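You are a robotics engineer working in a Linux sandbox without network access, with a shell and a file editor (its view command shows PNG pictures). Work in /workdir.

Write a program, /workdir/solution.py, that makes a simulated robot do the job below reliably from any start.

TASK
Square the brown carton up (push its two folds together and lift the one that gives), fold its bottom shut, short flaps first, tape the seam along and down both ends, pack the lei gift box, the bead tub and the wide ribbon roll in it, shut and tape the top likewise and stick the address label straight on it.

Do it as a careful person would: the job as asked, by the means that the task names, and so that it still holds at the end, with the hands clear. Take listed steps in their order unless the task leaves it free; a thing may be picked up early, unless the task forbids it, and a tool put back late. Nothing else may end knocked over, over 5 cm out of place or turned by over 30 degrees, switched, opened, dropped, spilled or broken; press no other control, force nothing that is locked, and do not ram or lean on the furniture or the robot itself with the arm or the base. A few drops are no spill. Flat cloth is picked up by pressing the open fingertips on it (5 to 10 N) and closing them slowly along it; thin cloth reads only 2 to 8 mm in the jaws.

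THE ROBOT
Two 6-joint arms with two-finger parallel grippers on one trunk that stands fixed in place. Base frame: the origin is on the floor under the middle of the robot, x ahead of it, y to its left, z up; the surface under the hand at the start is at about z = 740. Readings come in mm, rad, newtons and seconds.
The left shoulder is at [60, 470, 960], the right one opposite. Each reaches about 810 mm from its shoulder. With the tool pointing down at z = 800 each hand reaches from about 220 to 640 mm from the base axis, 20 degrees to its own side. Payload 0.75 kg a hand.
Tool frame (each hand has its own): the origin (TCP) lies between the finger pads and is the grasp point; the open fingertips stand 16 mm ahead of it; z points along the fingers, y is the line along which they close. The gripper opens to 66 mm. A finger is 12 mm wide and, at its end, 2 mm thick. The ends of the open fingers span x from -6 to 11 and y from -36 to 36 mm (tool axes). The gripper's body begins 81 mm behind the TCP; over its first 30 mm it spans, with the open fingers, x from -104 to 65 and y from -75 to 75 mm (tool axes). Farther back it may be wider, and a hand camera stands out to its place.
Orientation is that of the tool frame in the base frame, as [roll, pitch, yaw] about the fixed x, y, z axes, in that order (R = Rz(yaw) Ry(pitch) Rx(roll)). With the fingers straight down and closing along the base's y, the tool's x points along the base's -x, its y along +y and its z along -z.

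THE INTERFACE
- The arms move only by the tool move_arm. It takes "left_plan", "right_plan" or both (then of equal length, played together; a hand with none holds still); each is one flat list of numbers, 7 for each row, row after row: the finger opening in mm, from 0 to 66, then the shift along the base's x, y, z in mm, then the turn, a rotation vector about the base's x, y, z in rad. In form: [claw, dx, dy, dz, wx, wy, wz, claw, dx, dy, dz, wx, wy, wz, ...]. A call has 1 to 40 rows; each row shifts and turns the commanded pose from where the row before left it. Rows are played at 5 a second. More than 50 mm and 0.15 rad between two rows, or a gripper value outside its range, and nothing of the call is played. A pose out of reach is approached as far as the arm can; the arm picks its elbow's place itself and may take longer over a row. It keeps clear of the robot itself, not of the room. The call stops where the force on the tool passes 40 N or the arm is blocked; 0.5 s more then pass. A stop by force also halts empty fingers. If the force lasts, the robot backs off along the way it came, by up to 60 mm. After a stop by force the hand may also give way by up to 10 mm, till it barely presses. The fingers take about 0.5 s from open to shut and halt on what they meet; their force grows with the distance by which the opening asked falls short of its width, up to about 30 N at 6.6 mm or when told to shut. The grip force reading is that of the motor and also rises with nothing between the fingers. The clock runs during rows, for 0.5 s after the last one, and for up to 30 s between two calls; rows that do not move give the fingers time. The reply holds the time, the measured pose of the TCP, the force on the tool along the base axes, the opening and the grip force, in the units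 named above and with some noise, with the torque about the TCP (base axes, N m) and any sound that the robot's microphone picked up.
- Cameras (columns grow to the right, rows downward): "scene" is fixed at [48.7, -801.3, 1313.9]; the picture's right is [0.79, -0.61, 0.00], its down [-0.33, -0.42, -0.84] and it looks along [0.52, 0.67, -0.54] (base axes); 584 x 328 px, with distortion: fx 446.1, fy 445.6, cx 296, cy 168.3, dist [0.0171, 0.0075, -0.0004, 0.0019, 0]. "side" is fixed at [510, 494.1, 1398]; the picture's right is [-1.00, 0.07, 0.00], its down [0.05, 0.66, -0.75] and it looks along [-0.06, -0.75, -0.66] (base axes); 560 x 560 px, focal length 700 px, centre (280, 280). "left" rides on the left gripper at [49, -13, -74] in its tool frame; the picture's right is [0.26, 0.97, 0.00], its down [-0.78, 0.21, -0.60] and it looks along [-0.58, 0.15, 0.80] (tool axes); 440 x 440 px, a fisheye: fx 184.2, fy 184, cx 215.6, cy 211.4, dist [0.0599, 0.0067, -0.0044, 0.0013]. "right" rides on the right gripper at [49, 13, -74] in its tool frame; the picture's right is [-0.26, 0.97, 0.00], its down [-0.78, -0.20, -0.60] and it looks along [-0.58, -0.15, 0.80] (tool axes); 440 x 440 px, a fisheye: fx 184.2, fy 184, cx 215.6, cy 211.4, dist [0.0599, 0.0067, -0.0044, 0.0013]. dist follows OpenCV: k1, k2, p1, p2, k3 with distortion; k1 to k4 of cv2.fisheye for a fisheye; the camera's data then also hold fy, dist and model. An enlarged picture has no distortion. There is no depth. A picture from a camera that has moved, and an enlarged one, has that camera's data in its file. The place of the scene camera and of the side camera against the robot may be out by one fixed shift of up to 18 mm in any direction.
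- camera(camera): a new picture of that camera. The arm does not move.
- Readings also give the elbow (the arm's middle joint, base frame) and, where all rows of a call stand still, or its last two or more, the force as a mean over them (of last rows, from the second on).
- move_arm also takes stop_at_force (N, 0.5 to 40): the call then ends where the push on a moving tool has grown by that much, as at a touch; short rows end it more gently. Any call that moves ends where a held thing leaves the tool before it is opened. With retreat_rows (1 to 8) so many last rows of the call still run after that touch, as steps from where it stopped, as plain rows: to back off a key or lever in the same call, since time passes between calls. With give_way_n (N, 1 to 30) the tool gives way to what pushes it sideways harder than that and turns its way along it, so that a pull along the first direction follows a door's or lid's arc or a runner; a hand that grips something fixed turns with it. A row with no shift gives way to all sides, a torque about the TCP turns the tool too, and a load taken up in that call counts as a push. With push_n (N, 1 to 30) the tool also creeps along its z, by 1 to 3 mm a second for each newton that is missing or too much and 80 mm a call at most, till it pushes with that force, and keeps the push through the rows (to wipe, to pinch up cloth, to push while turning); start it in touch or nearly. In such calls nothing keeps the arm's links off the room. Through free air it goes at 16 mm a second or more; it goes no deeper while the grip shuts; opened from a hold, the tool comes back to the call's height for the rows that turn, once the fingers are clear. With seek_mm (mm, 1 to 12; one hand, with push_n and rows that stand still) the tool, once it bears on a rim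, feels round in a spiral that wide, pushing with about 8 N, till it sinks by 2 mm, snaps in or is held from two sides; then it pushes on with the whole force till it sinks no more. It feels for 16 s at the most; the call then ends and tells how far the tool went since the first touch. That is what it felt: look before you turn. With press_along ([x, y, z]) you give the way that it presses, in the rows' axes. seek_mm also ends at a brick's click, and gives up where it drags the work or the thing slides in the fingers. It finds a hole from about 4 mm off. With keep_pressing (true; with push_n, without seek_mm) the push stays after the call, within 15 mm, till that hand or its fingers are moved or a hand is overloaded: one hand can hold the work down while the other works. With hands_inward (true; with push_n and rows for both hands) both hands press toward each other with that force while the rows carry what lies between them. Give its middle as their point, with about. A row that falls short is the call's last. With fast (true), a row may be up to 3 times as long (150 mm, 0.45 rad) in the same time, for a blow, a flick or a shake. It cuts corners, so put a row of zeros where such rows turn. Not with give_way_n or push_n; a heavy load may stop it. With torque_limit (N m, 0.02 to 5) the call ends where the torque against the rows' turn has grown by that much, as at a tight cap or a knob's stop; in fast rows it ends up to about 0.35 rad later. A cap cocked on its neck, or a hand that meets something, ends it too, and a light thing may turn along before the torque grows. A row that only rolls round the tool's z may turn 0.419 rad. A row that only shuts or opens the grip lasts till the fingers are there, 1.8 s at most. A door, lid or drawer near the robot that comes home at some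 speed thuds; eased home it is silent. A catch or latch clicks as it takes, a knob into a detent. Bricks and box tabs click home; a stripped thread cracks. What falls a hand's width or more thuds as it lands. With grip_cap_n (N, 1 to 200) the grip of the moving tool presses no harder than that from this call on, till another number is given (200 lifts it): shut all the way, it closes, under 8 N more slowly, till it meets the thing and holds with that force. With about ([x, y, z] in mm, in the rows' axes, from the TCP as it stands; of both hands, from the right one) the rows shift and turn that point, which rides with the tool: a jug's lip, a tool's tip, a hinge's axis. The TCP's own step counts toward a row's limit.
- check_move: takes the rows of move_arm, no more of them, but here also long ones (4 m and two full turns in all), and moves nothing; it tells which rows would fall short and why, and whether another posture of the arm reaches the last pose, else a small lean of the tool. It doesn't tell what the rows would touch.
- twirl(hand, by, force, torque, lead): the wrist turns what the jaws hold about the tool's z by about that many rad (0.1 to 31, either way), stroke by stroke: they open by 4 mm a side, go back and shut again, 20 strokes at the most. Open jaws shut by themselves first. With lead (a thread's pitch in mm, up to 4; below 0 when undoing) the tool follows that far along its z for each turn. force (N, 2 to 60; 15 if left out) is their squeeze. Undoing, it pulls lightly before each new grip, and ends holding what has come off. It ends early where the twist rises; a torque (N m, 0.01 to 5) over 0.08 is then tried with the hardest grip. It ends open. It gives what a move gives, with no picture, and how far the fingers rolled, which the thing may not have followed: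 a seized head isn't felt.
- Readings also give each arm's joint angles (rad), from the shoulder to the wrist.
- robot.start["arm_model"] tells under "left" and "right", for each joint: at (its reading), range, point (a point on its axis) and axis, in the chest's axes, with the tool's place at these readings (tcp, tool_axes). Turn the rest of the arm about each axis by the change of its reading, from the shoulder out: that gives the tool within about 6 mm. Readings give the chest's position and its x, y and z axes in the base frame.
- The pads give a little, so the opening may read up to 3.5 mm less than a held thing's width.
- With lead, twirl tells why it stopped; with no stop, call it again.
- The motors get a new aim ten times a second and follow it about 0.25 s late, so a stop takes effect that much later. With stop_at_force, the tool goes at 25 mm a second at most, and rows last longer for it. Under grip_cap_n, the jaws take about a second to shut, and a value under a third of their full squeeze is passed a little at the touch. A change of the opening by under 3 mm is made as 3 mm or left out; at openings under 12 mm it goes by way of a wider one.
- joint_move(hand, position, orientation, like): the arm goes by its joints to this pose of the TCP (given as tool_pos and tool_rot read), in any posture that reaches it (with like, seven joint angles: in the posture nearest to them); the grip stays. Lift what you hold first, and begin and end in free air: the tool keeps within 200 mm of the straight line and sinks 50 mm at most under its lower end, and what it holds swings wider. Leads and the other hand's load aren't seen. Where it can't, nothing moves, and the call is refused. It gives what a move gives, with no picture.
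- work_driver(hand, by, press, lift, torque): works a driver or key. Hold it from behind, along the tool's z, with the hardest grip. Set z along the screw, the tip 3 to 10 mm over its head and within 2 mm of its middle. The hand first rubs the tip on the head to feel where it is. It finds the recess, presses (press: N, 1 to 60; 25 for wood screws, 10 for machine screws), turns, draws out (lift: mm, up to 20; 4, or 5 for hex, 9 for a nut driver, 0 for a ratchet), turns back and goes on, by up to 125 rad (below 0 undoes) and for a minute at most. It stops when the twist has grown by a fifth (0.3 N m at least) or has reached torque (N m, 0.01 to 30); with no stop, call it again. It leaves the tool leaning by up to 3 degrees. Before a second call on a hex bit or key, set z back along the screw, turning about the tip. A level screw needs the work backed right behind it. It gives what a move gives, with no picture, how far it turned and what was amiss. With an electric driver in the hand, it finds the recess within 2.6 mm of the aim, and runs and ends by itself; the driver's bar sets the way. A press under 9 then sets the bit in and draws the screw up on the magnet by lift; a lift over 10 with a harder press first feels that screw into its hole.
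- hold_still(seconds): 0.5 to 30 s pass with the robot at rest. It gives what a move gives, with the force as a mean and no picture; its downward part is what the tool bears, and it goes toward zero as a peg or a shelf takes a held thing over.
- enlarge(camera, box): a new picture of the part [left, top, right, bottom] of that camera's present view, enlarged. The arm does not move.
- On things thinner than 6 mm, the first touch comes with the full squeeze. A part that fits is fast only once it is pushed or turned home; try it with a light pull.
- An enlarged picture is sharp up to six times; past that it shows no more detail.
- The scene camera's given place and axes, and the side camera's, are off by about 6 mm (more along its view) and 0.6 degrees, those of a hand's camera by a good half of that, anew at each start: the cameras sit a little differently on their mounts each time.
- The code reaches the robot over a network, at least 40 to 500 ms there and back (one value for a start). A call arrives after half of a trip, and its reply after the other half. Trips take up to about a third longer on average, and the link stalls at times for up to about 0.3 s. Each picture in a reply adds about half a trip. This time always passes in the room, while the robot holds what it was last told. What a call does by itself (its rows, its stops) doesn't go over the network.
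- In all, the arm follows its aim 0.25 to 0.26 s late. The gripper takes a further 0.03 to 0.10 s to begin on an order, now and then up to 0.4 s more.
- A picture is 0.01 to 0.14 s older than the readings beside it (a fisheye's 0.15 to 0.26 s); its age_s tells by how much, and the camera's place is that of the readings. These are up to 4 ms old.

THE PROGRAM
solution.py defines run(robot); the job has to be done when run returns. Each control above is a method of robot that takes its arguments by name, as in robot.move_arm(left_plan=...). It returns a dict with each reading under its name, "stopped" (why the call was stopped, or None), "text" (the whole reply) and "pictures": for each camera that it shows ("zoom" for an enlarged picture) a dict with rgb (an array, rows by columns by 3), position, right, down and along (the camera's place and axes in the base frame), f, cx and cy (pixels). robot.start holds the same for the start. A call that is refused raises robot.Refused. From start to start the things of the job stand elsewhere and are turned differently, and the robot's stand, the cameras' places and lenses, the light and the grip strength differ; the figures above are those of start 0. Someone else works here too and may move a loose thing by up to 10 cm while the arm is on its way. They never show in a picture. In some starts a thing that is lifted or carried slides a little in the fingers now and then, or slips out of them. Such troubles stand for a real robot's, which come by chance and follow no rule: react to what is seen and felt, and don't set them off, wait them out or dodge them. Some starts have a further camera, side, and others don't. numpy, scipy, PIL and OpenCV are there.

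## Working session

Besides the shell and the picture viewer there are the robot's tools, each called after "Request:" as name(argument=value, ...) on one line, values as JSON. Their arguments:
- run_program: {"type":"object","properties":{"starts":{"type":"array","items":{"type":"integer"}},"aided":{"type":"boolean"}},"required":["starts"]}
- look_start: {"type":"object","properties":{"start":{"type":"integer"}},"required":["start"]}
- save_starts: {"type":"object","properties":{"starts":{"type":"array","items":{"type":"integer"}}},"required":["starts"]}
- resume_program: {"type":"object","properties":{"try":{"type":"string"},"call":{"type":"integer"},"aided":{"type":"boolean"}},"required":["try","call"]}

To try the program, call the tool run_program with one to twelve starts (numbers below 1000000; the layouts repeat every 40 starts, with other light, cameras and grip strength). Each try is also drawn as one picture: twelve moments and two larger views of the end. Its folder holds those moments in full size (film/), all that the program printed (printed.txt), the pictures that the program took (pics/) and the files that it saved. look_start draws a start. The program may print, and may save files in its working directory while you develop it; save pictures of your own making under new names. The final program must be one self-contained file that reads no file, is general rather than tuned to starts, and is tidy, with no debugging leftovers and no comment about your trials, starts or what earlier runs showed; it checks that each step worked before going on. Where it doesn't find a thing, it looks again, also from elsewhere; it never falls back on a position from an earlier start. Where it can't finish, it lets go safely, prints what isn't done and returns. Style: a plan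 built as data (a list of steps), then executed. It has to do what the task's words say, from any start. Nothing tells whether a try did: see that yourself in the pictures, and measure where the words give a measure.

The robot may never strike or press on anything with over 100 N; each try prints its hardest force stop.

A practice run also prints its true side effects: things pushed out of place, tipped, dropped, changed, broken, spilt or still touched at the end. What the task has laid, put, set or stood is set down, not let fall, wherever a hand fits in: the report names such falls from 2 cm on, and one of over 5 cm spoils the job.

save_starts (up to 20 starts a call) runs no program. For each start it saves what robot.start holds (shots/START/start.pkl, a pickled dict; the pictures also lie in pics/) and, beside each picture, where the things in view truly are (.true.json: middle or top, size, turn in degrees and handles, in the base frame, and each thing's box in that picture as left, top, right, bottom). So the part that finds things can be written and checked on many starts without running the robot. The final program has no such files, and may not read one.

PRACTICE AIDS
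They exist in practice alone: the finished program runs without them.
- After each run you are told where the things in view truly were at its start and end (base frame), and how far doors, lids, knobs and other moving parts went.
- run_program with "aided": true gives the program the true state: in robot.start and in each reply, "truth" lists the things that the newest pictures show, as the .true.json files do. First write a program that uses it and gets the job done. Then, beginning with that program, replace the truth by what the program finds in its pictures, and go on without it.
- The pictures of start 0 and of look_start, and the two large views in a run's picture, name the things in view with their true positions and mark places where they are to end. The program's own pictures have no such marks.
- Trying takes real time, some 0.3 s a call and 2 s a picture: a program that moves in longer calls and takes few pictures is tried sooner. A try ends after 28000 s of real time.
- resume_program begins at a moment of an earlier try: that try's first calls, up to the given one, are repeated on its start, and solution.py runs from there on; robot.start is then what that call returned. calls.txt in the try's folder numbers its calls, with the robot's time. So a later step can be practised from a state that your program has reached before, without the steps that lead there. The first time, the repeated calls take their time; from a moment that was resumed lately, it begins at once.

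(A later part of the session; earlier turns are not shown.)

```bash
cd /workdir && cat src/e_eyes.py
```

```text
from d_sight import *
from functools import partial

# ---------------------------------------------------------------- finding things

LABEL = (114, 76)
# Hue (degrees) and depth of the colours, against the table's.
TINTS = {"brown": (-45, 0.12), "red": (-3, 0.24), "pink": (29, 0.12), "purple": (65, 0.16), "blue": (120, 0.08)}
FACES = np.array([[0, 1, 3, 2], [4, 5, 7, 6], [0, 1, 5, 4], [2, 3, 7, 6], [0, 2, 6, 4], [1, 3, 7, 5]])
CELL = 4
TABLE_MAP = points(np.arange(140, 820, CELL)[:, None], np.arange(-900, 500, CELL), TABLE_Z)


def solid(size, middle=(0, 0, 0), round=False, R=np.eye(3)):
    return Block(Frame(middle, R), size, round)


def stands(pose):
    return abs(pose.R[2, 2]) > 0.5


def posed(pose, blocks):
    return [replace(block, pose=pose @ block.pose) for block in blocks]


@dataclass
class Shape:
    """A thing's colour, its middle's height over the table, the turns to try, and how well it has to fit."""
    colour: str
    height: float
    yaws: tuple
    good: float
    parts: list          # what has the colour
    blanks: list = ()    # what lies on or beside that without it
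    bulk: list = ()      # what else the arms have to keep clear of
    fallen: list = ()    # how it may lie after a fall: its height, and its turns about its length and its width

    def at(self, pose):
        return posed(pose, self.parts), posed(pose, self.blanks)


SHAPES = {
    "carton": Shape("brown", 6, range(-180, 0, 10), 0.86, [solid((372, 251, 8))]),
    "gift box": Shape("purple", 23, range(-180, 0, 10), 0.55, [solid((125, 52, 38))], fallen=[(27, 90, 0)]),
    "bead tub": Shape("blue", 27, [0], 0.45, [solid((48, 48, 46), round=True)], [solid((39, 39, 1), 23 * UP, True)],
                      fallen=[(25, 90, 0), (24, 180, 0)]),
    "ribbon roll": Shape("pink", 24, [0], 0.4, [solid((52, 52, 40), round=True)],
                         [solid((52, 52, 1), 20 * UP, True), solid((52, 52, 1), -20 * UP, True, rot_x(180))],
                         fallen=[(27, 90, 0)]),
    "label": Shape("dark", 75, range(0, 360, 10), 0.55, [solid((118, 120, 75), (26, 0, -37))], [solid((*LABEL, 1))],
                   [solid((*LABEL, 1))]),
    "gun": Shape("red", 29, range(0, 360, 10), 0.7,
                 [solid((128, 19, 30), (-88.5, -17, 0)), solid((73, 73, 1), (35.5, 8.5, 26), True)], [],
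                 [solid((108, 108, 56), GUN_ROLL, True), solid((64, 44, 56), ROLLER - (20, -10, 0))],
                 [(44, 90, -7), (50, -90, -20), (27, 180, -3)]),
    "fallen gun": Shape("red or brown", 0, range(0, 360, 10), 0.6,
                        [solid((134, 20, 31), (-86, -17, 0)), solid((108, 108, 50), GUN_ROLL, True),
                         solid((114, 3, 48), (84, -52, -1), R=rot_z(-9)), solid((24, 24, 46), ROLLER, True)],
                        [solid((100, 62, 1), (22, -4, -28), R=rot_z(-9) @ rot_x(180)),
                         solid((90, 34, 1), (100, -32, -28), R=rot_z(-25) @ rot_x(180))]),
    "table": Shape("table", 0, np.arange(-8, 8.5, 0.5), 0, [solid((16, 900, 0), (8, 0, 0))],
                   [solid((16, 900, 0), (-8, 0, 0))], [solid((800, 2000, 40), (400, 0, -20))]),
    "leaflet": Shape("paper", 0, range(-24, 25, 2), 0, [solid((24, 420, 0), (12, 0, 0))],
                     [solid((24, 420, 0), (-12, 0, 0))], [solid((100, 440, 300), (111, 0, 109), R=rot_y(27))])}


def outlines(block):
    """A block's faces as rows of points, close enough together to follow the lens."""
    if block.round:
        rims = [block.pose((rot_z(np.arange(0, 360, 18))[..., 0] + z * UP) * block.size / 2) for z in (-1, 1)]
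        return rims + list(np.stack(rims + [np.roll(rim, 1, 0) for rim in rims[::-1]], 1))
    corners = block.corners()[FACES]
    return np.linspace(corners, np.roll(corners, -1, 1), 6, endpoint=False, axis=2).reshape(6, -1, 3)


def silhouettes(views, parts, blanks=()):
    """The pixels that some blocks cover in each view; a thin sheet shows only from its front."""
    faces = [(b, face, paint) for paint, blocks in ((1, parts), (0, blanks)) for b in blocks for face in outlines(b)]
    corners, ends = np.concatenate([face for _, face, _ in faces]), np.cumsum([len(face) for _, face, _ in faces])
    for view in views:
        mask, pixels = np.zeros(view.rgb.shape[:2], np.uint8), np.int32(view.pixels(corners) * 16)
        for (block, face, paint), end in zip(faces, ends):
            if block.size[2] > 1 or (view.pose.p - block.pose.p) @ block.pose.R[:, 2] > 0:
                cv2.fillPoly(mask, [pixels[end - len(face):end]], paint, shift=4)
        yield mask


def climb(score, steps):
    """The values near zero with the best score, found by ever shorter steps."""
    best = np.zeros(len(steps))
    top, random = score(best), np.random.default_rng(0)
    for scale in (8, 4, 4, 2, 2, 1, 1, 0.5):
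        ways = np.vstack([np.eye(len(steps)), unit(random.normal(size=(5, len(steps))))]) * steps * scale
        for step in np.stack([ways, -ways], 1).reshape(-1, len(steps)):
            while step.any() and (tried := score(best + step)) > top:
                best, top = best + step, tried
    return best


class Eyes:
    """Finds the things by laying their shapes over the hand cameras' pictures, and enters them in the room."""

    seen_from = None, None   # where the hands were when the carton was last seen
    seen_flaps = Carton.upper

    def __init__(self, arms, room):
        self.arms, self.room = arms, room
        self.white, self.clear, self.poses = {}, {}, {}

    # ------------------------------------------------------------ pictures

    def snap(self, *hands):
        self.arms.rest(0.5)
        return [View(self.arms.robot.camera(camera=hand)["pictures"][hand], self.arms[hand]) for hand in hands]

    def look_at(self, at, distance, hands=HANDS, attempt=0, facing=None):
        """Pictures of a place from above, facing away from the shoulder if not told how; each attempt tries another side."""
        def path(heading, tilt, roll, far):
            return [Aim(placed(points(49 - 0.2 * far, 0, far - 74), at, lean(heading, tilt, roll)), 66)]

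        aims, sides = {}, range(-45, 46, 15) if facing is None else (-30, 0, 30)
        swing, tilt, roll, far = grid(sides, range(0 if facing is None else 20, 51, 10), range(-150, 181, 30), (0.9, 1, 1.15))
        cost = abs(swing - (0, 30, -30)[attempt % 3]) / 100 + abs(tilt - 30) / 60 + abs(roll) / 150 + abs(far - 1)
        for hand in hands:
            heading = bearing(at - SHOULDER[hand]) if facing is None else facing
            aims[hand] = self.room.choose(hand, path, np.array([heading + swing, tilt, roll, far * distance]), cost,
                                          list(aims.values()), tips=20)[0]
        self.room.travel(**aims)
        return self.snap(*hands)

    def look_round(self, seed):
        """Pictures from many postures, all high above the table's near half."""
        room, views, random = self.room, [], np.random.default_rng(seed)
        room.things["unseen"] = [solid((820, 2000, 80), (600, 0, 780)), solid((400, 2000, 280), (790, 0, 870))]
        for flip in [1] * 7 + [-1] * 6 + [1] * 7:
            aims = {}
            with suppress(Trouble):
                for hand, side in zip(HANDS, (1, -1)):
                    options = random.uniform((280, 30, 870, -180, 0, -180), (520, 420, 1060, 180, 70, 180), (200, 6)).T
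                    aims[hand] = room.choose(
                        hand, lambda x, y, z, *way: [Aim(Frame(points(x, side * y - 110, z), lean(*way)), 66)],
                        options, np.arange(200) / 1e4, list(aims.values()) or None, flips=[flip])[0]
                room.travel(**aims)
                views += self.snap(*HANDS)
        del room.things["unseen"]
        return views

    # ------------------------------------------------------------ colours and shapes

    def balance(self, views):
        """Learn how each camera shows the table, and what its hand hides."""
        table = points(*grid(range(320, 600, 15), range(-600, 300, 15)), TABLE_Z)[None]
        for hand in HANDS:
            seen = np.concatenate([view.sample(view.rgb, table)[0] for view in views if view.hand == hand])
            low, high = seen.min(1), seen.max(1)
            self.white[hand] = np.median(seen[(low > 100) & (high < 250) & (low > 0.75 * high)], 0)
            self.clear[hand] = past_the_hand(views, hand)

    def tint(self, view):
        """Each pixel's colour as a complex number, which is zero for the table's, and its brightness.
        Where sunlight on card has burnt out the red, that is made up from the green and the blue."""
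        red, green, blue = rgb = np.moveaxis(np.float32(view.rgb / self.white[view.hand]), -1, 0)
        np.maximum(red, 2 * green - blue, out=red, where=(view.rgb[..., 0] > 244) & (blue < 0.9 * green))
        return ((red - green) + 1j * (blue - green)) / (rgb.sum(0) + 0.05), rgb.max(0)

    def likeness(self, view, colour):
        """For each pixel: up to 1 where it shows a colour, down to -1 where not, 0 where that is unknown."""
        tint, light = self.tint(view)
        rosy, pale = np.clip(20 * (tint.real + tint.imag), -1, 1), (abs(tint) < 0.08) & (light > 0.5)
        if colour == "dark":
            like = ((0.72 - light) * 4 - 15 * np.maximum(abs(tint) - 0.06, 0)) * self.clear[view.hand]
        elif colour == "table":
            like = (light - 1 - 0.75 * rosy) * pale
        elif colour == "paper":
            like = np.where(view.rgb.min(-1) > 245, 0.4, rosy * pale)
        elif colour == "white":
            like = -self.likeness(view, "brown") * self.clear[view.hand]
        elif colour == "red or brown":
            like = np.maximum(self.likeness(view, "red"), self.likeness(view, "brown"))
        elif colour == "any":
            like = (abs(tint) / 0.05 - 1) * (light > 0.5)
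        else:
            hue, depth = TINTS[colour]
            tint = tint * np.exp(-1j * np.radians(hue)) / depth
            like = 2 * (tint.real - 2.5 * np.maximum(abs(tint.imag) - 0.12 * abs(tint), 0)) - 1
            like *= (light > 0.15) & ((light > 0.5) | (like > 0))
        return np.float32(np.clip(like, -1, 1))

    def mapped(self, views, colour, height):
        """How much each place on the table shows a colour."""
        seen = np.array([view.sample(self.likeness(view, colour), TABLE_MAP + height * UP) for view in views])
        return seen.clip(-(colour not in TINTS)).sum(0) / ((seen != 0).sum(0) + len(views) / 10)

    def search(self, views, shape, near=0, within=np.inf, tipped=np.eye(3)):
        """The pose in which a shape best covers its colour on a map of the table."""
        found = []
        seen = self.mapped(views, shape.colour, shape.height)
        reach = max(length(block.corners()).max() for block in shape.parts) // CELL * CELL
        cells = points(*np.meshgrid(*[np.arange(-reach, reach + 1, CELL)] * 2, indexing="ij"), 0)
        for yaw in shape.yaws:
            stencil = np.zeros(cells.shape[:2])
            for weight, blocks in zip((1, -1), shape.at(Frame(R=rot_z(yaw) @ tipped))):
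                for block in blocks:
                    outside = block.distance(cells + (weight > 0) * block.pose.p * UP)
                    stencil += (weight - stencil) * np.clip(1 - outside / CELL, 0, 1)
            match = cv2.filter2D(seen, -1, stencil / abs(stencil).sum(), borderType=cv2.BORDER_CONSTANT)
            match -= length(TABLE_MAP - near) > within
            found.append((match.max(), TABLE_MAP.reshape(-1, 3)[match.argmax()], yaw))
        _, at, yaw = max(found, key=lambda entry: entry[0])
        return Frame(at + shape.height * UP, rot_z(yaw) @ tipped)

    def fit(self, views, colour, model, steps, doubt=np.inf):
        """The values with which model(*values) best covers a colour, and how well it does so (0 to 1)."""
        likes = [self.likeness(view, colour) for view in views]

        def score(values):
            masks = silhouettes(views, *model(*values))
            cover = sum(cv2.mean(like, mask)[0] * cv2.countNonZero(mask) for like, mask in zip(likes, masks))
            return cover - 20 * np.sum((values / doubt) ** 2)

        values, right, wrong = climb(score, steps), 0, 30
        for like, mask in zip(likes, silhouettes(views, *model(*values))):
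            beside = cv2.dilate(mask, np.ones((15, 15))) > mask
            right += np.sum(like[mask > 0] > 0)
            wrong += np.sum(like[mask > 0] < 0) + np.sum(like[beside] > 0)
        note("fit", views, model(*values), right / (right + wrong))
        return values, right / (right + wrong)

    # ------------------------------------------------------------ the things

    def put(self, name, pose):
        self.poses[name] = pose
        self.room.things[name] = posed(pose, [*SHAPES[name].parts, *SHAPES[name].bulk])

    def on_table(self, at):
        """How far places lie inside the table's edge."""
        return self.poses["table"].inverse()(at)[..., 0]

    def match(self, views, name, guess):
        """How well a thing fits near a guess, whether that is good enough, and its pose."""
        shape, hidden_by, fallen = SHAPES[name], [], guess.R[2, 2] < 0.5
        if fallen and name == "gun":
            shape, hidden_by = SHAPES["fallen gun"], self.room.carton.blocks()

        def pose(x, y, yaw, rocked):
            return Frame(guess.p + (x, y, 0), rot_z(yaw) @ guess.R) @ placed(GUN_ROLL, GUN_ROLL, rot_z(rocked))

        model = lambda *values: (posed(pose(*values), shape.parts), posed(pose(*values), shape.blanks) + hidden_by)
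        steps = 1, 1, (fallen or len(shape.yaws) > 1) / 2, (name == "gun" and not stands(guess)) / 2
        values, quality = self.fit(views, shape.colour, model, steps)
        note("locate", name, pose(*values), quality)
        if fallen and self.on_table(pose(*values).p) < 0:
            quality = 0
        return quality - 0.05 * fallen, quality > shape.good, pose(*values)

    def locate(self, views, name, *guesses):
        """Enter a thing where it fits best near some guesses; tells whether it is seen there."""
        _, seen, pose = max((self.match(views, name, guess) for guess in guesses), key=lambda match: match[0])
        if seen:
            self.put(name, pose)
        return seen

    def guesses(self, views, name, near):
        """Where a thing would be near a place if it stood upright, and if it had fallen."""
        shape = SHAPES[name]
        yield self.search(views, shape, near, 30)
        for height, roll, pitch in shape.fallen:
            for yaws in np.split(np.arange(0, 360, 10), 3):
                yield self.search(views, replace(shape, height=height, yaws=yaws), near, 220, rot_y(pitch) @ rot_x(roll))

    def survey(self):
        views = []
        for attempt in range(3):
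            views += self.look_round(attempt)
            calibrate(self.arms, views)
            for arm in self.arms.arm.values():
                arm.rebase()
            if self.find_all(views):
                return
        raise Trouble("not all the things are to be seen")

    def find_all(self, views):
        for view in views:
            view.place(self.arms[view.hand])
        self.balance(views)
        for name in ("carton", "gun", "label", "gift box", "bead tub", "ribbon roll"):
            guess = self.search(views, SHAPES[name])
            apart = lambda view: length(view.pose.p - guess.p) + 2 * length(view.pixels(guess.p) - view.centre * (1, 0.6))
            if not self.locate(sorted(views, key=apart)[:6], name, guess):
                return False
        flat, gift, things = self.poses["carton"], self.poses["gift box"], self.room.things
        self.room.carton = Carton(flat, 2).set_down(flat @ Frame(R=rot_x(90)))
        self.put("table", self.search(views, SHAPES["table"], flat.p - (180, 0, 0), 130))
        self.put("leaflet", self.search(views, SHAPES["leaflet"], flat.p + (250, 0, 0), 170))
        toward_tub = np.sign(gift.inverse()(self.poses["bead tub"].p)[1])
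        things["tray"] = posed(gift, [solid((196, 166, 12), (0, 40 * toward_tub, -17))])
        known = np.min([block.distance(TABLE_MAP) for block in self.room.blocks(without=("table",))], 0) < 70
        others = (self.mapped(views, "any", 10) > 0.5) & ~known & (self.on_table(TABLE_MAP) > 20)
        things["others"] = [solid((rows * CELL, columns * CELL, 100), TABLE_MAP[top + rows // 2, left + columns // 2])
                            for left, top, columns, rows, area in cv2.connectedComponentsWithStats(np.uint8(others))[2][1:]
                            if area > 60]
        return True

    def confirm(self, name, hand):
        """A thing's pose, seen from close by. If it is not about as it was, it is sought and the step begun anew."""
        old, aim = self.poses[name], self.arms[hand].aim
        if not self.locate(self.snap(hand), name, old) or length(self.poses[name].p - old.p) > 30:
            new = self.seek(name, hand)
            turned = len(SHAPES[name].yaws) > 1 and abs(wrap(new.yaw - old.yaw, 180)) > 20
            if length(new.p - old.p) > 30 or turned or new.R[2] @ old.R[2] < 0.7:
                raise Trouble(f"the {name} was not where it had been")
            self.room.travel(**{hand: aim})
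        return self.poses[name]

    def seek(self, name, hand):
        """Look for a thing from several sides, ever farther round its last place."""
        at, views = self.poses[name].p, []
        self.room.travel(**{OTHER[hand]: PARKED[OTHER[hand]]})
        for attempt in range(6):
            with suppress(Trouble):
                views += self.look_at(at, 300 + 10 * attempt, [hand], attempt)
                at = self.search(views, SHAPES[name], self.poses[name].p, 200 + 70 * attempt).p
            if len(views) > 2 and self.locate(views[-3:], name, *self.guesses(views[-3:], name, at)):
                return self.poses[name]
        raise Trouble(f"the {name} is not to be seen")

    def see_carton(self, views, old, rigid=False, hidden_by=()):
        """The carton as some pictures show it, and how well it fits them."""
        lying = not stands(old.pose)

        def carton(x, y, yaw, angle, *flaps):
            new = replace(old, pose=Frame(old.pose.p + (x, y, 0), rot_z(yaw) @ old.pose.R),
                          upper=tuple(np.add(old.upper, flaps)))
            return new.opened(max(old.angle + angle, 2)) if lying else replace(new, angle=old.angle + angle)

        limp, loose = SHUT not in (old.upper, old.lower), old.upper != SHUT and not lying
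        values, quality = self.fit(views, "brown", lambda *v: [carton(*v).blocks() + list(hidden_by)],
                                   [2, 2, 1, limp and not rigid] + [2 * (loose and not rigid)] * 4, [60] * 4 + [20] * 4)
        note("carton", carton(*values), quality)
        seen = carton(*values)
        return replace(seen, upper=SHUT) if min(seen.upper) > 76 else seen, quality

    def place_carton(self, views):
        """Enter the carton as it is seen. It is also tried with its flaps as they were at the last look,
        and, where it is not as it was left, turned on the brownest place."""
        old, best = self.room.carton, partial(max, key=lambda fit: fit[1])
        fits = [self.see_carton(views, old)]
        if self.seen_flaps != SHUT and np.abs(np.subtract(old.upper, self.seen_flaps)).max() > 20:
            carton, quality = self.see_carton(views, replace(fits[0][0], upper=self.seen_flaps))
            fits.append((carton, quality - 0.01))
        if max(quality for _, quality in fits) < 0.93:
            brown = cv2.blur(self.mapped(views, "brown", old.pose.p[2] - TABLE_Z), (50, 50))
            at = (*TABLE_MAP.reshape(-1, 3)[brown.argmax(), :2], old.pose.p[2])
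            turned = [replace(old, pose=Frame(at, rot_z(turn) @ old.pose.R)) for turn in (-55, 0, 55)]
            fits.append(self.see_carton(views, best(self.see_carton(views, guess, True) for guess in turned)[0]))
        carton, quality = best(fits)
        if quality > SHAPES["carton"].good:
            self.room.carton, self.seen_flaps = carton, carton.upper
            self.seen_from = [self.arms[hand].aim for hand in HANDS]
        return quality > SHAPES["carton"].good

    def find_carton(self):
        """Look at the carton, unless the hands have not moved since the last look."""
        views = []
        for attempt in range(3):
            if all(aim is self.arms[hand].aim for aim, hand in zip(self.seen_from, HANDS)):
                return
            views += self.look_at(self.room.carton.pose.p, 340, attempt=attempt)
            if self.place_carton(views[-4:]):
                return
        raise Trouble("the carton does not look as it should")

    def sees_tape(self):
        """Whether the seam, and both ends below it, are everywhere redder than the card on either side."""
        box = self.room.carton.pose
        views = self.look_at(box(-50, 0, 0), 320, ["left"]) + self.look_at(box(200, 0, 0), 220, ["right"], 0, box.yaw + 150)
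        if self.place_carton(views) and self.room.carton.upper != SHUT:
            return False
        box, down, across = self.room.carton.pose, vec(12, 26, 40)[:, None], vec(-15, -9, 9, 15, -46, -38, 38, 46)
        faces = [(box(0, across, TOP)[None] + box.way(np.linspace(-102, 102, 14), 0, 0)[:, None], views),
                 (box(-END, across, TOP - down), views[:1]), (box(END, across, TOP - down), views[1:])]
        redder = []
        for places, some in faces:
            red = np.array([view.sample(cv2.blur(self.tint(view)[0].real, (3, 3)), places) for view in some])
            redder += list(np.max(red[..., :4].mean(-1) - np.median(red[..., 4:], -1), 0))
        note("tape", 1000 * np.array(redder))
        return min(redder) > 0.015

    def sees_label(self, goal):
        """Whether the label lies about straight at a place."""
        label = lambda x, y, yaw: [posed(goal @ Frame((x, y, 0), rot_z(yaw)), [solid((*LABEL, 1))])]
        values, quality = self.fit(self.look_at(goal.p, 240, ["right"]), "white", label, (1, 1, 0.5))
        note("label", values, quality)
        return quality > 0.5 and abs(values[2]) < 10

    def feeder_light(self):
        """How bright the place is where the label lies on its feeder."""
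        view, = self.snap("left")
        places = self.poses["label"](*grid(range(0, 50, 8), range(-24, 25, 8)), 0)
        return np.median(view.sample(self.tint(view)[1], places[None]))

    def gun_in_hand(self, old):
        """How the gun sits in the fingers now."""
        view, = self.snap("right")
        tool = view.pose @ (view.mount @ self.arms["right"].camera_error).inverse()
        pose = lambda *v: old @ placed(GUN_GRIP, GUN_GRIP + v[:3], rot(np.radians(v[3:])))
        values, quality = self.fit([view], "red", lambda *v: SHAPES["gun"].at(tool @ pose(*v)), np.full(6, 0.4), 3)
        note("gun", pose(*values), quality)
        if quality < SHAPES["gun"].good:
            raise Trouble("the gun is not in the hand")
        return pose(*values)
```

```bash
cd /workdir && cat src/c_room.py src/d_sight.py
```

```text
from b_arm import *
from contextlib import contextmanager, suppress
from functools import cache
from scipy.spatial.distance import cdist

# ---------------------------------------------------------------- keeping clear

# The hand as balls (x, y, z, radius) in the tool frame; a finger's y counts from its tip's inner face.
FINGER_BALLS = np.array([(x, y, z, r) for xs, y, z, r in [
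    ((-1.5, 5.5), 1.2, 14.5, 1.5), ((-3, 6), 2.7, 8, 2.3), ((-5, 6), 4.5, 0, 3), ((-7, 6), 7.3, -10, 5),
    ((-8, 6), 10, -20, 7), ((-12, 12), 13, -35, 8.5), ((-17, 17), 16, -50, 10), ((-17, 17), 17, -68, 10)]
    for x in xs])
BODY_BALLS = np.array(
    [(x, y, -90, 12) for x in (-9, 9) for y in (-66, -46, 46, 66)]
    + [(x, y, -90, 12) for x in (-17, 17) for y in (-24, 0, 24)]
    + [(x, y, -117, 18) for x in (-28, -6) for y in (-12, 12)]
    + [(x, y, z, 13) for x in (-107, -76) for y in (-13, 13) for z in (-103, -126)]
    + [(50, 0, -85, 22), (-52, 0, -135, 15), (0, 0, -150, 30), (0, 0, -175, 30), (0, 0, -200, 32)], float)


def arm_balls(hand, q, width, cargo=np.zeros((0, 4)), grown=True):
    """The whole arm as balls, each grown by the room that it is to keep: none at the fingertips."""
    tool, (shoulder, _, elbow, wrist, _, _), _ = chain(hand, q)
    fingers = FINGER_BALLS + (0, width / 2, 0, 0)
    balls = np.vstack([fingers, fingers * (1, -1, 1, 1), BODY_BALLS])
    balls[:, 3] += grown * np.minimum(0.11 * (16 - balls[:, 2]) - 4, 12)
    balls = np.vstack([balls, cargo])
    links = np.concatenate([np.linspace(wrist, elbow, 9)[1:], np.linspace(elbow, shoulder, 8)[1:4]])
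    centres = np.concatenate([tool.p[..., None, :] + balls[:, :3] @ np.swapaxes(tool.R, -1, -2),
                              np.moveaxis(links, 0, -2)], -2)
    radii = np.r_[balls[:, 3], np.full(len(links), 46)]
    return np.concatenate([centres, np.broadcast_to(radii[:, None], centres[..., :1].shape)], -1)


@dataclass
class Block:
    """A box or an upright drum: the pose of its middle, and its size."""
    pose: Frame
    size: tuple
    round: bool = False

    def corners(self):
        return self.pose(grid((-1, 1), (-1, 1), (-1, 1)).T * self.size / 2)

    def distance(self, at):
        own = (at - self.pose.p) @ self.pose.R
        x, y, z = np.moveaxis(np.abs(own) - np.asarray(self.size) / 2, -1, 0)
        if self.round:
            x, y = length(own[..., :2]) - self.size[0] / 2, -np.inf
        outside = np.sqrt(np.maximum(x, 0) ** 2 + np.maximum(y, 0) ** 2 + np.maximum(z, 0) ** 2)
        return outside + np.minimum(np.maximum(np.maximum(x, y), z), 0)


def distances(balls, blocks, others=None):
    """How far each ball is from the nearest block or other ball."""
    flat = balls.reshape(-1, 4)
    nearest = np.min([block.distance(flat[:, :3]) for block in blocks], 0, initial=np.inf)
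    if others is not None:
        nearest = np.minimum(nearest, (cdist(flat[:, :3], others[:, :3]) - others[:, 3]).min(1) + 6)
    return (nearest - flat[:, 3]).reshape(balls.shape[:-1])


TABLE_Z = 740.0
PLATFORM = [Block(Frame((0, 0, 735)), (360, 1400, 200))] + [
    Block(Frame((60, y, 880)), (200, 180, 170)) for y in (470, -470)]

# ---------------------------------------------------------------- the carton

CARD, FLAP, SHUT = 3.2, 76.0, (90,) * 4
END, SIDE, TOP = 113.2, 78.2, 52.5            # the shut carton's outer faces, from its middle
WALLS = [(220.0, 101.0), (150.0, 94.0)] * 2   # length and height, in turn round the carton


@dataclass
class Carton:
    """The carton about its middle: x along the long walls, z along the folds between the walls."""
    pose: Frame
    angle: float = 90.0              # between the first wall and the second
    upper: tuple = (0, 0, 0, 0)      # how far each flap at the +z end is folded in
    lower: tuple = (0, 0, 0, 0)

    def wall(self, i):
        """The middle of a wall, with x along it and y into the carton."""
        turn = rot_z(180 * (i // 2) + self.angle * (i % 2))
        across = rot_z(180 * ((i + 1) // 2) + self.angle * ((i + 1) % 2))[:, 0] * WALLS[i - 1][0] / 2
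        return self.pose @ Frame(-across - turn[:, 1] * CARD / 2, turn)

    def flap(self, i, angle=None, end=1):
        """The middle of a flap's crease, with z toward its free edge and y out of its inner face."""
        if angle is None:
            angle = (self.upper if end > 0 else self.lower)[i]
        return self.wall(i) @ Frame((0, 0, end * WALLS[i][1] / 2), rot_y(90 - 90 * end) @ rot_x(-angle))

    def blocks(self):
        blocks = [Block(self.wall(i), (length, CARD, height)) for i, (length, height) in enumerate(WALLS)]
        for end in (1, -1):
            blocks += [Block(self.flap(i, end=end) @ Frame((0, 0, FLAP / 2)), (length - 6, CARD, FLAP))
                       for i, (length, _) in enumerate(WALLS)]
        return blocks

    def opened(self, angle):
        """The same carton opened to another angle, with its first wall where it is."""
        other = replace(self, angle=angle)
        return replace(other, pose=other.pose.shifted(self.wall(0).p - other.wall(0).p))

    def set_down(self, pose, height=0):
        """The same carton in another pose, raised or sunk till it stands so high above the table."""
        lowest = min(block.corners()[:, 2].min() for block in replace(self, pose=pose).blocks())
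        return replace(self, pose=pose.shifted((TABLE_Z + height - lowest) * UP))

    def renamed(self):
        """The same carton, with its axes turned so that its ends change names."""
        swap = lambda flaps: tuple(flaps[i] for i in (2, 1, 0, 3))
        return Carton(self.pose @ Frame(R=rot_x(180)), 180 - self.angle, swap(self.lower), swap(self.upper))


# ---------------------------------------------------------------- the tape gun
# Its axes, as it lies: x from the handle to the nose, y the way that the tape trails, z up.

GUN_GRIP, GUN_ROLL, ROLLER = vec(-43, -17, -4), vec(35.5, 8.5, -1), vec(141.5, -50.5, -1)
ROLLER_RADIUS, GUN_WEIGHT, HANDLE_WIDTH = 12.0, 3.0, 21.8
PADS = vec(8, 0, 2)   # the point in the tool frame that it swivels about
GUN_HELD = placed(GUN_GRIP, PADS, rot_y(-49) @ np.diag([1, -1, -1]))   # about how it hangs from there
GUN_BALLS = np.array([(x, -17, 0, 22) for x in (-140, -115, -90, -65)]
                     + [(*(GUN_ROLL + rot_z(a)[:, 0] * 28), 34) for a in range(0, 360, 60)]
                     + [(x, y, -26, 12) for x in (-30, 0, 30, 60) for y in (-20, 15)]
                     + [(x, y - x / 2, -26, 12) for x in (80, 100, 120) for y in (14, 32)]
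                     + [(*(ROLLER + (0, 0, z)), 5) for z in (-26, 22)])


# ---------------------------------------------------------------- choosing postures and ways

PARKED = {"left": Aim(Frame((370, 330, 1000), lean(-20, 0)), 66), "right": Aim(Frame((370, -470, 1000), lean(20, 0)), 66)}


class Room:
    """What stands round the arms, and the choice of postures and ways that keep clear of it."""

    ENOUGH = vec(25, 12, 12, 12)   # spare reach (mm), wrist bend and joint travel (degrees), room (mm)
    SAFE, BARE = vec(-3, -5, -3, -5), vec(-7, -7, -6.5, -8)   # the least of these to plan on, and to make do with
    least = BARE
    strain, limit = 0, np.inf      # how awkward a plan is so far, and from where on it is given up
    failures = 0                   # how often the present step has failed; other postures are then tried

    def __init__(self, arms):
        self.arms = arms
        self.things = {"robot": PLATFORM, "table": [Block(Frame((600, 0, TABLE_Z - 20)), (800, 2000, 40))]}
        self.carton = None

    def blocks(self, carton=None, without=()):
        carton = carton or self.carton
        things = dict(self.things, carton=carton.blocks() if carton else [])
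        return [block for name, blocks in things.items() if name not in without for block in blocks]

    def balls(self, hand, aim=None):
        arm = self.arms[hand]
        aim = aim or arm.aim
        return arm_balls(hand, posture(hand, aim.pose, aim.flip)[0], max(aim.grip, arm.holds), arm.cargo)

    def strains(self, margins):
        return (np.maximum(1 - margins / self.ENOUGH, 0) ** 2).sum(-1) + 99 * (margins < self.least).any(-1)

    def allow(self, room, what):
        self.bear(self.strains(vec(99, 99, 99, room)), what)

    def bear(self, strain, what):
        self.strain += strain
        if strain >= 99 or self.strain >= self.limit:
            raise Trouble(f"the {what} has no room")

    @contextmanager
    def trying(self):
        """Try a part of a plan that has alternatives."""
        before = self.strain
        try:
            yield
        except Trouble:
            self.strain = before

    def choose(self, hand, path, options, cost=0, beside=None, without=(), flips=(1, -1), tips=-9):
        """Of the lists of aims path(*option), one for each column of options, the easiest to follow.

        With beside, the other hand follows those aims meanwhile; if it is empty, that hand is left out.
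        The fingertips may touch things, unless tips gives the room for them to keep.
        """
        arm, other = self.arms[hand], OTHER[hand]
        flip = np.repeat(flips, options.shape[1])
        whim = 0.1 * max(self.failures - 1, 0) * np.random.default_rng(self.failures).random(options.shape[1])
        cost = np.tile(cost + whim - np.min(cost + whim), len(flips)) + 0.03 * (flip != arm.aim.flip)
        options, count = np.tile(options, len(flips)), len(flip)
        aims = path(*options)
        beside = [self.arms[other].aim] if beside is None else beside
        solved = [posture(hand, aim.pose.shifted(np.zeros((count, 3))), flip) for aim in aims]
        q, reach = np.array([q for q, _ in solved]), np.min([spare for _, spare in solved], 0) - 8
        low, high = JOINT_RANGE.T + arm.offset
        travel = np.degrees(np.minimum(q - low, high - q).min((0, 2))) - 7
        travel -= 99 * (np.abs(np.diff(q, axis=0)).max((0, 2), initial=0) > 2)
        margins = np.column_stack([reach, np.degrees(abs(q[..., 4]).min(0)) - 17, travel, np.full(count, 99)])

        @cache
        def around(i):
            """What is in the way of an aim, and the other arm as commanded, which the robot itself keeps clear of."""
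            blocks = self.blocks(aims[i].carton, without)
            if not beside:
                return blocks, None, None
            aim = beside[min(i, len(beside) - 1)]
            commanded = self.arms[other].pushing(posture(other, aim.pose, aim.flip)[0], aim.push)
            return blocks, self.balls(other, aim), arm_balls(other, commanded, aim.grip)

        unseen, strains = np.ones(count, bool), lambda: self.strains(margins) + cost
        spare = min(99, self.limit - self.strain)
        while unseen[best := strains().argmin()] and strains()[best] < (worst := strains()[~unseen].min(initial=spare)):
            some = np.flatnonzero(unseen)[np.argsort(strains()[unseen], kind="stable")[:64]]
            unseen[some] = False
            for i in np.arange(-1, len(aims) - 1) % len(aims):
                some = some[strains()[some] < worst]
                if len(some):
                    balls = arm_balls(hand, q[i, some], max(aims[i].grip, arm.holds), arm.cargo)
                    balls[..., 3] = np.maximum(balls[..., 3], tips)
                    room = distances(balls, *around(i)[:2])
                    room = np.where((balls[..., 3] < 6) & (room > 0), 99, room).min(1)
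                    if beside and np.any(aims[i].push):
                        balls = arm_balls(hand, arm.pushing(q[i, some], aims[i].push), aims[i].grip)
                        room = np.minimum(room, distances(balls, [], around(i)[2]).min(1) - 6)
                    margins[some, 3] = np.minimum(margins[some, 3], room)
        self.margins, self.chosen = margins[best], options[:, best]
        self.bear(strains()[best], f"{hand} arm")
        return [replace(aim, flip=flip[best]) for aim in path(*self.chosen)]

    def best_spot(self, plan, spots, cost, patience=45):
        """Of the columns of spots, one where plan(*spot) is easy for its cost: sought at random, and round the best."""
        scaled = spots.T / (np.ptp(spots, axis=1) + 1)
        untried = list(np.argsort(cost.argsort().argsort() * np.random.default_rng(0).random(len(cost)) ** 2))
        best, idle = None, 0
        while untried and (best is None or idle < patience):
            i = untried.pop(0 if best is None or idle % 3 else length(scaled[untried] - scaled[best]).argmin())
            self.strain, self.least, idle = 0, self.SAFE, idle + (cost[i] < self.limit)
            with suppress(Trouble):
                self.bear(cost[i], "carton")
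                plan(*spots[:, i])
                best, idle, self.limit = i, 0, self.strain - 0.02
        self.limit, self.least = np.inf, self.BARE
        if best is None:
            raise Trouble("there is no free place on the table")
        return spots[:, best]

    def way(self, hand, aim, others):
        """Postures that lead to an aim through free air: straight, or else up, round and down again."""
        arm, blocks, random = self.arms[hand], self.blocks(), np.random.default_rng(0)
        start, end = arm.q, posture(hand, aim.pose, aim.flip)[0]

        def room(q, wide=0):
            balls = arm_balls(hand, q, max(aim.grip, arm.holds), arm.cargo)
            balls[..., 3] = np.maximum(balls[..., 3], 10) + wide * (abs(q[..., 4:5]) < 0.25)
            return balls[..., :3], distances(balls, blocks, others)

        def clear(q, slope):
            """Parts that begin or end close to something have to draw away from it steadily."""
            places, left = room(q, 200 * slope)
            needed = [there - 2 + slope * length(places - place) for place, there in ends]
            return np.all(left >= np.minimum(10 if slope else 0, np.minimum(*needed)))

        def detour(spread):
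            slants = random.normal(0, random.choice((0.25, 2 * spread)), (2, 3))
            rises = random.uniform(-50, 220, (2, 1)).clip(0, 700 * spread) * unit(UP + slants)
            up, down = (posture(hand, at.pose.shifted(rise), at.flip)[0] for at, rise in zip((arm.aim, aim), rises))
            between = up + random.random() * (down - up) + spread * random.normal((0, -0.7, 0, 0, 0, 0))
            low = np.min([np.maximum(JOINT_RANGE[:, 0] + 0.15, (-2, -2, 0.5, -3, -3, -3)), start, end], 0)
            high = np.max([JOINT_RANGE[:, 1] - 0.15, start, end], 0)
            corners = np.clip([start, up, between, down, end], low, high)
            return corners, np.r_[0, np.cumsum(np.abs(np.diff(corners, axis=0) * (2, 2, 2, 1, 1, 1)).max(1) + 1e-6)]

        ends = room(start), room(end)
        for slope, spread in grid((0.15, 0.03, 0), (0, 0.1, 0.2, 0.2, 0.3, 0.3, 0.4, 0.4, 0.6, 0.6, 0.9)).T:
            for corners, along in sorted((detour(spread) for _ in range(40 if spread else 1)), key=lambda d: d[1][-1]):
                at = lambda parts: np.column_stack([np.interp(parts * along[-1], along, c) for c in corners.T])
                if all(clear(at(np.linspace(0, 1, n)[1:-1]), slope) for n in (10, int(along[-1] / 0.035) + 3)):
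                    steps = np.r_[0.3, 0.7, np.ones(int(along[-1] / 0.11)), 0.7, 0.3]
                    return at(np.cumsum(steps) / steps.sum())
        raise Trouble(f"the {hand} arm finds no free way")

    def travel(self, **aims):
        """Bring the hands to their aims, together where their ways lie apart."""
        ways, sweeps = {}, {}
        free = lambda hand: distances(self.balls(hand, aims[hand]), [], self.balls(OTHER[hand])).min()
        order = sorted(aims, key=free, reverse=True)
        if len(order) == 2 and free(order[0]) < 15:
            self.travel(**{order[1]: PARKED[order[1]]})
        for hand in order:
            arm, other = self.arms[hand], OTHER[hand]
            arm.trim = np.zeros(6)
            qs = self.way(hand, aims[hand], self.balls(other, aims[other] if other in ways else None))
            ways[hand] = [Aim(chain(hand, q)[0], aims[hand].grip, q=q) for q in qs]
            sweeps[hand] = arm_balls(hand, np.vstack([arm.q, qs[::-2]]), 66, arm.cargo).reshape(-1, 4)
        straight = {hand: [i for i, aim in enumerate(way) if abs(aim.q[4]) < 0.22] for hand, way in ways.items()}
        apart = len(ways) < 2 or distances(sweeps["left"], [], sweeps["right"]).min() > 5
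        if ways and apart and not any(straight.values()):
            self.arms.move(**ways, speed=240, turn=42)
            ways = {}
        for hand, way in ways.items():
            done = 0
            for i in straight[hand] + [len(way)]:
                if i > done and i - 1 not in straight[hand]:
                    self.arms.move(**{hand: way[done:i]}, speed=240, turn=42)
                    done = i
                if i < len(way) and (i + 1 not in straight[hand] or i % 6 == 0):
                    self.arms.swing(hand, way[min(done, i):i + 2])
                    done = i + 2
        for hand in aims:
            self.arms.check_place(hand)
from c_room import *
import cv2

# ---------------------------------------------------------------- the hand cameras


class View:
    """A hand camera's picture, with the posture that it was taken in."""

    def __init__(self, picture, arm):
        self.rgb, self.hand, self.joints = picture["rgb"], arm.hand, arm.joints
        self.focal, self.centre = vec(picture["f"], picture["fy"]), vec(picture["cx"], picture["cy"])
        self.lens = np.r_[picture["dist"][::-1], 1]
        axes = Rotation.from_matrix(np.column_stack([picture[name] for name in ("right", "down", "along")]))
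        self.mount = chain(arm.hand, arm.joints)[0].inverse() @ Frame(picture["position"], axes.as_matrix())
        self.place(arm)

    def place(self, arm):
        self.pose = chain(arm.hand, self.joints + arm.offset)[0] @ self.mount @ arm.camera_error

    def pixels(self, at):
        own = (at - self.pose.p) @ self.pose.R
        off = length(own[..., :2]) + 1e-9
        angle = np.minimum(np.arctan2(off, own[..., 2]), 2)
        return self.centre + self.focal * own[..., :2] * (angle * np.polyval(self.lens, angle ** 2) / off)[..., None]

    def rays(self, pixels):
        """The directions of pixels, in the camera's axes."""
        flat = (pixels - self.centre) / self.focal
        angle = off = length(flat)[..., None] + 1e-9
        for _ in range(10):
            angle = off / np.polyval(self.lens, angle ** 2)
        return np.concatenate([flat * np.sin(angle) / off, np.cos(angle)], -1)

    def sample(self, image, at):
        return cv2.remap(image, np.float32(self.pixels(at)), None, cv2.INTER_LINEAR)


def past_the_hand(views, hand):
    """The pixels of a camera that its own open hand does not hide."""
    brightest = np.percentile([view.rgb[..., 1] for view in views if view.hand == hand], 85, axis=0)
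    return cv2.erode(np.uint8(brightest > 0.55 * np.percentile(brightest, 90)), np.ones((9, 9)))


def matched_rays(views):
    """For every detail that two views share: the views' numbers, and its direction in each."""
    sift, features, matches = cv2.SIFT_create(700, contrastThreshold=0.015, enable_precise_upscale=True), [], []
    clear = {hand: past_the_hand(views, hand) for hand in HANDS}
    for i, view in enumerate(views):
        keys, looks = sift.detectAndCompute(cv2.cvtColor(view.rgb, cv2.COLOR_RGB2GRAY), clear[view.hand])
        if len(keys) < 8:
            continue
        rays, looks = view.rays(np.array([key.pt for key in keys])), np.sqrt(looks / looks.sum(1, keepdims=True))
        for j, other_rays, other_looks in features:
            unlike = 1 - looks @ other_looks.T
            nearest, (first, second) = unlike.argmin(1), np.partition(unlike, 1)[:, :2].T
            sure = (first < 0.64 * second) & (unlike.argmin(0)[nearest] == np.arange(len(nearest)))
            if sure.sum() >= 8:
                matches.append((np.full(sure.sum(), i), np.full(sure.sum(), j), rays[sure], other_rays[nearest[sure]]))
        features.append((i, rays, looks))
    if len(matches) < len(views):
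        raise Trouble("the cameras show too few details")
    return [np.concatenate(column) for column in zip(*matches)]


def calibrate(arms, views):
    """Find the joints' offsets and the cameras' seats with which the rays to shared details meet."""
    first, second, first_rays, second_rays = matched_rays(views)
    likely = np.r_[np.full(6, 0.05), 3, 3, 7, np.full(3, 0.006)]
    numbers = {hand: [i for i, view in enumerate(views) if view.hand == hand] for hand in HANDS}
    joints, mounts = np.array([view.joints for view in views]), [view.mount for view in views]

    def misses(guess):
        cameras = Frame([mount.p for mount in mounts], [mount.R for mount in mounts])
        for (hand, own), errors in zip(numbers.items(), guess.reshape(2, -1) * likely):
            arms[hand].offset, arms[hand].camera_error = errors[:6], Frame(errors[6:9], rot(errors[9:]))
            true = (chain(hand, joints[own] + errors[:6])[0] @ Frame(cameras.p[own], cameras.R[own])
                    @ arms[hand].camera_error)
            cameras.p[own], cameras.R[own] = true.p, true.R
        a, b = Frame(R=cameras.R[first]).way(first_rays), Frame(R=cameras.R[second]).way(second_rays)
        between = unit(cameras.p[second] - cameras.p[first] + 1e-6)
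        planes = np.cross(between, a), np.cross(between, b)
        return (planes[0] * b).sum(1) / (length(np.hstack(planes)) + 1e-6)

    guess, pair = np.zeros(24), first * len(views) + second
    for scale in np.r_[np.geomspace(0.05, 0.002, 14), 0.002, 0.002]:
        miss = misses(guess)
        slopes = np.array([(misses(guess + 0.01 * step) - miss) / 0.01 for step in np.eye(24)])
        weight = 1 / (1 + (miss / scale) ** 2) ** 2
        weight *= (np.bincount(pair, weight) / np.maximum(np.bincount(pair), 12))[pair] / scale ** 2
        guess -= np.linalg.solve((slopes * weight) @ slopes.T + np.eye(24), slopes @ (weight * miss) + guess)
    return np.sum(np.abs(misses(guess)) < 0.002)
```

```bash
cd /workdir && grep -n "TROUBLE\|STOP\|END\|ABORT\|STEP\|step" runs/123_start8/log.txt | head -70; ls runs/123_start8 | head -30; ls runs/123_start8 | wc -l; cat step.sh
```

```text
28:149 TROUBLE a move ended early: {'left': "row 1 (row 1: the arm would meet the robot's body; short by 36.0 mm and 0.0 rad)"} ['square:443', 'overbend:421', 'move:212', 'play:229'] 
127:410 TROUBLE the tape has a gap ['tape:914'] 
133:430 STOP stopped in row 8 (right hand): the held thing left the tool; the commanded pose is now the measured one
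135:435 TROUBLE the gun is not in the hand ['tape:901', 'take_gun:803', 'gun_in_hand:410'] 
234:724 TROUBLE the ribbon roll is not to be seen ['pack:722', 'transfer:669', 'confirm:308', 'seek:325'] 
246:757 TROUBLE the ribbon roll is not to be seen ['pack:722', 'transfer:669', 'confirm:308', 'seek:325'] 
258:790 TROUBLE the ribbon roll is not to be seen ['pack:722', 'transfer:669', 'confirm:308', 'seek:325'] 
270:823 TROUBLE the ribbon roll is not to be seen ['pack:722', 'transfer:669', 'confirm:308', 'seek:325'] 
278:857 TROUBLE the ribbon roll is not to be seen ['pack:722', 'transfer:669', 'confirm:308', 'seek:325'] 
279:858 ABORT
calls.txt
ck_110.pkl
ck_183.pkl
ck_223.pkl
ck_258.pkl
ck_287.pkl
ck_310.pkl
ck_559.pkl
ck_616.pkl
ck_645.pkl
ck_678.pkl
ck_98.pkl
f0098.jpg
f0098.pkl
f0102.jpg
f0102.pkl
f0110.jpg
f0110.pkl
f0114.jpg
f0114.pkl
f0120.jpg
f0120.pkl
f0139.jpg
f0139.pkl
f0145.jpg
f0145.pkl
f0159.jpg
f0159.pkl
f0165.jpg
f0165.pkl
285
#!/bin/bash
# step.sh RUN_startS first last [exclude]
awk -v a=$2 -v b=$3 '/==/{s=$3} s>=a&&s<=b' runs/$1/log.txt | grep -Ev "${4:-^$}" | awk '/held/{h=$3; next} {print $0, h; h=""}' | sed -E "s/ +/ /g;s/ [BT]\([-01?,]*\)//g;s/q0\./q/;s/'//g" | cut -c1-170
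```

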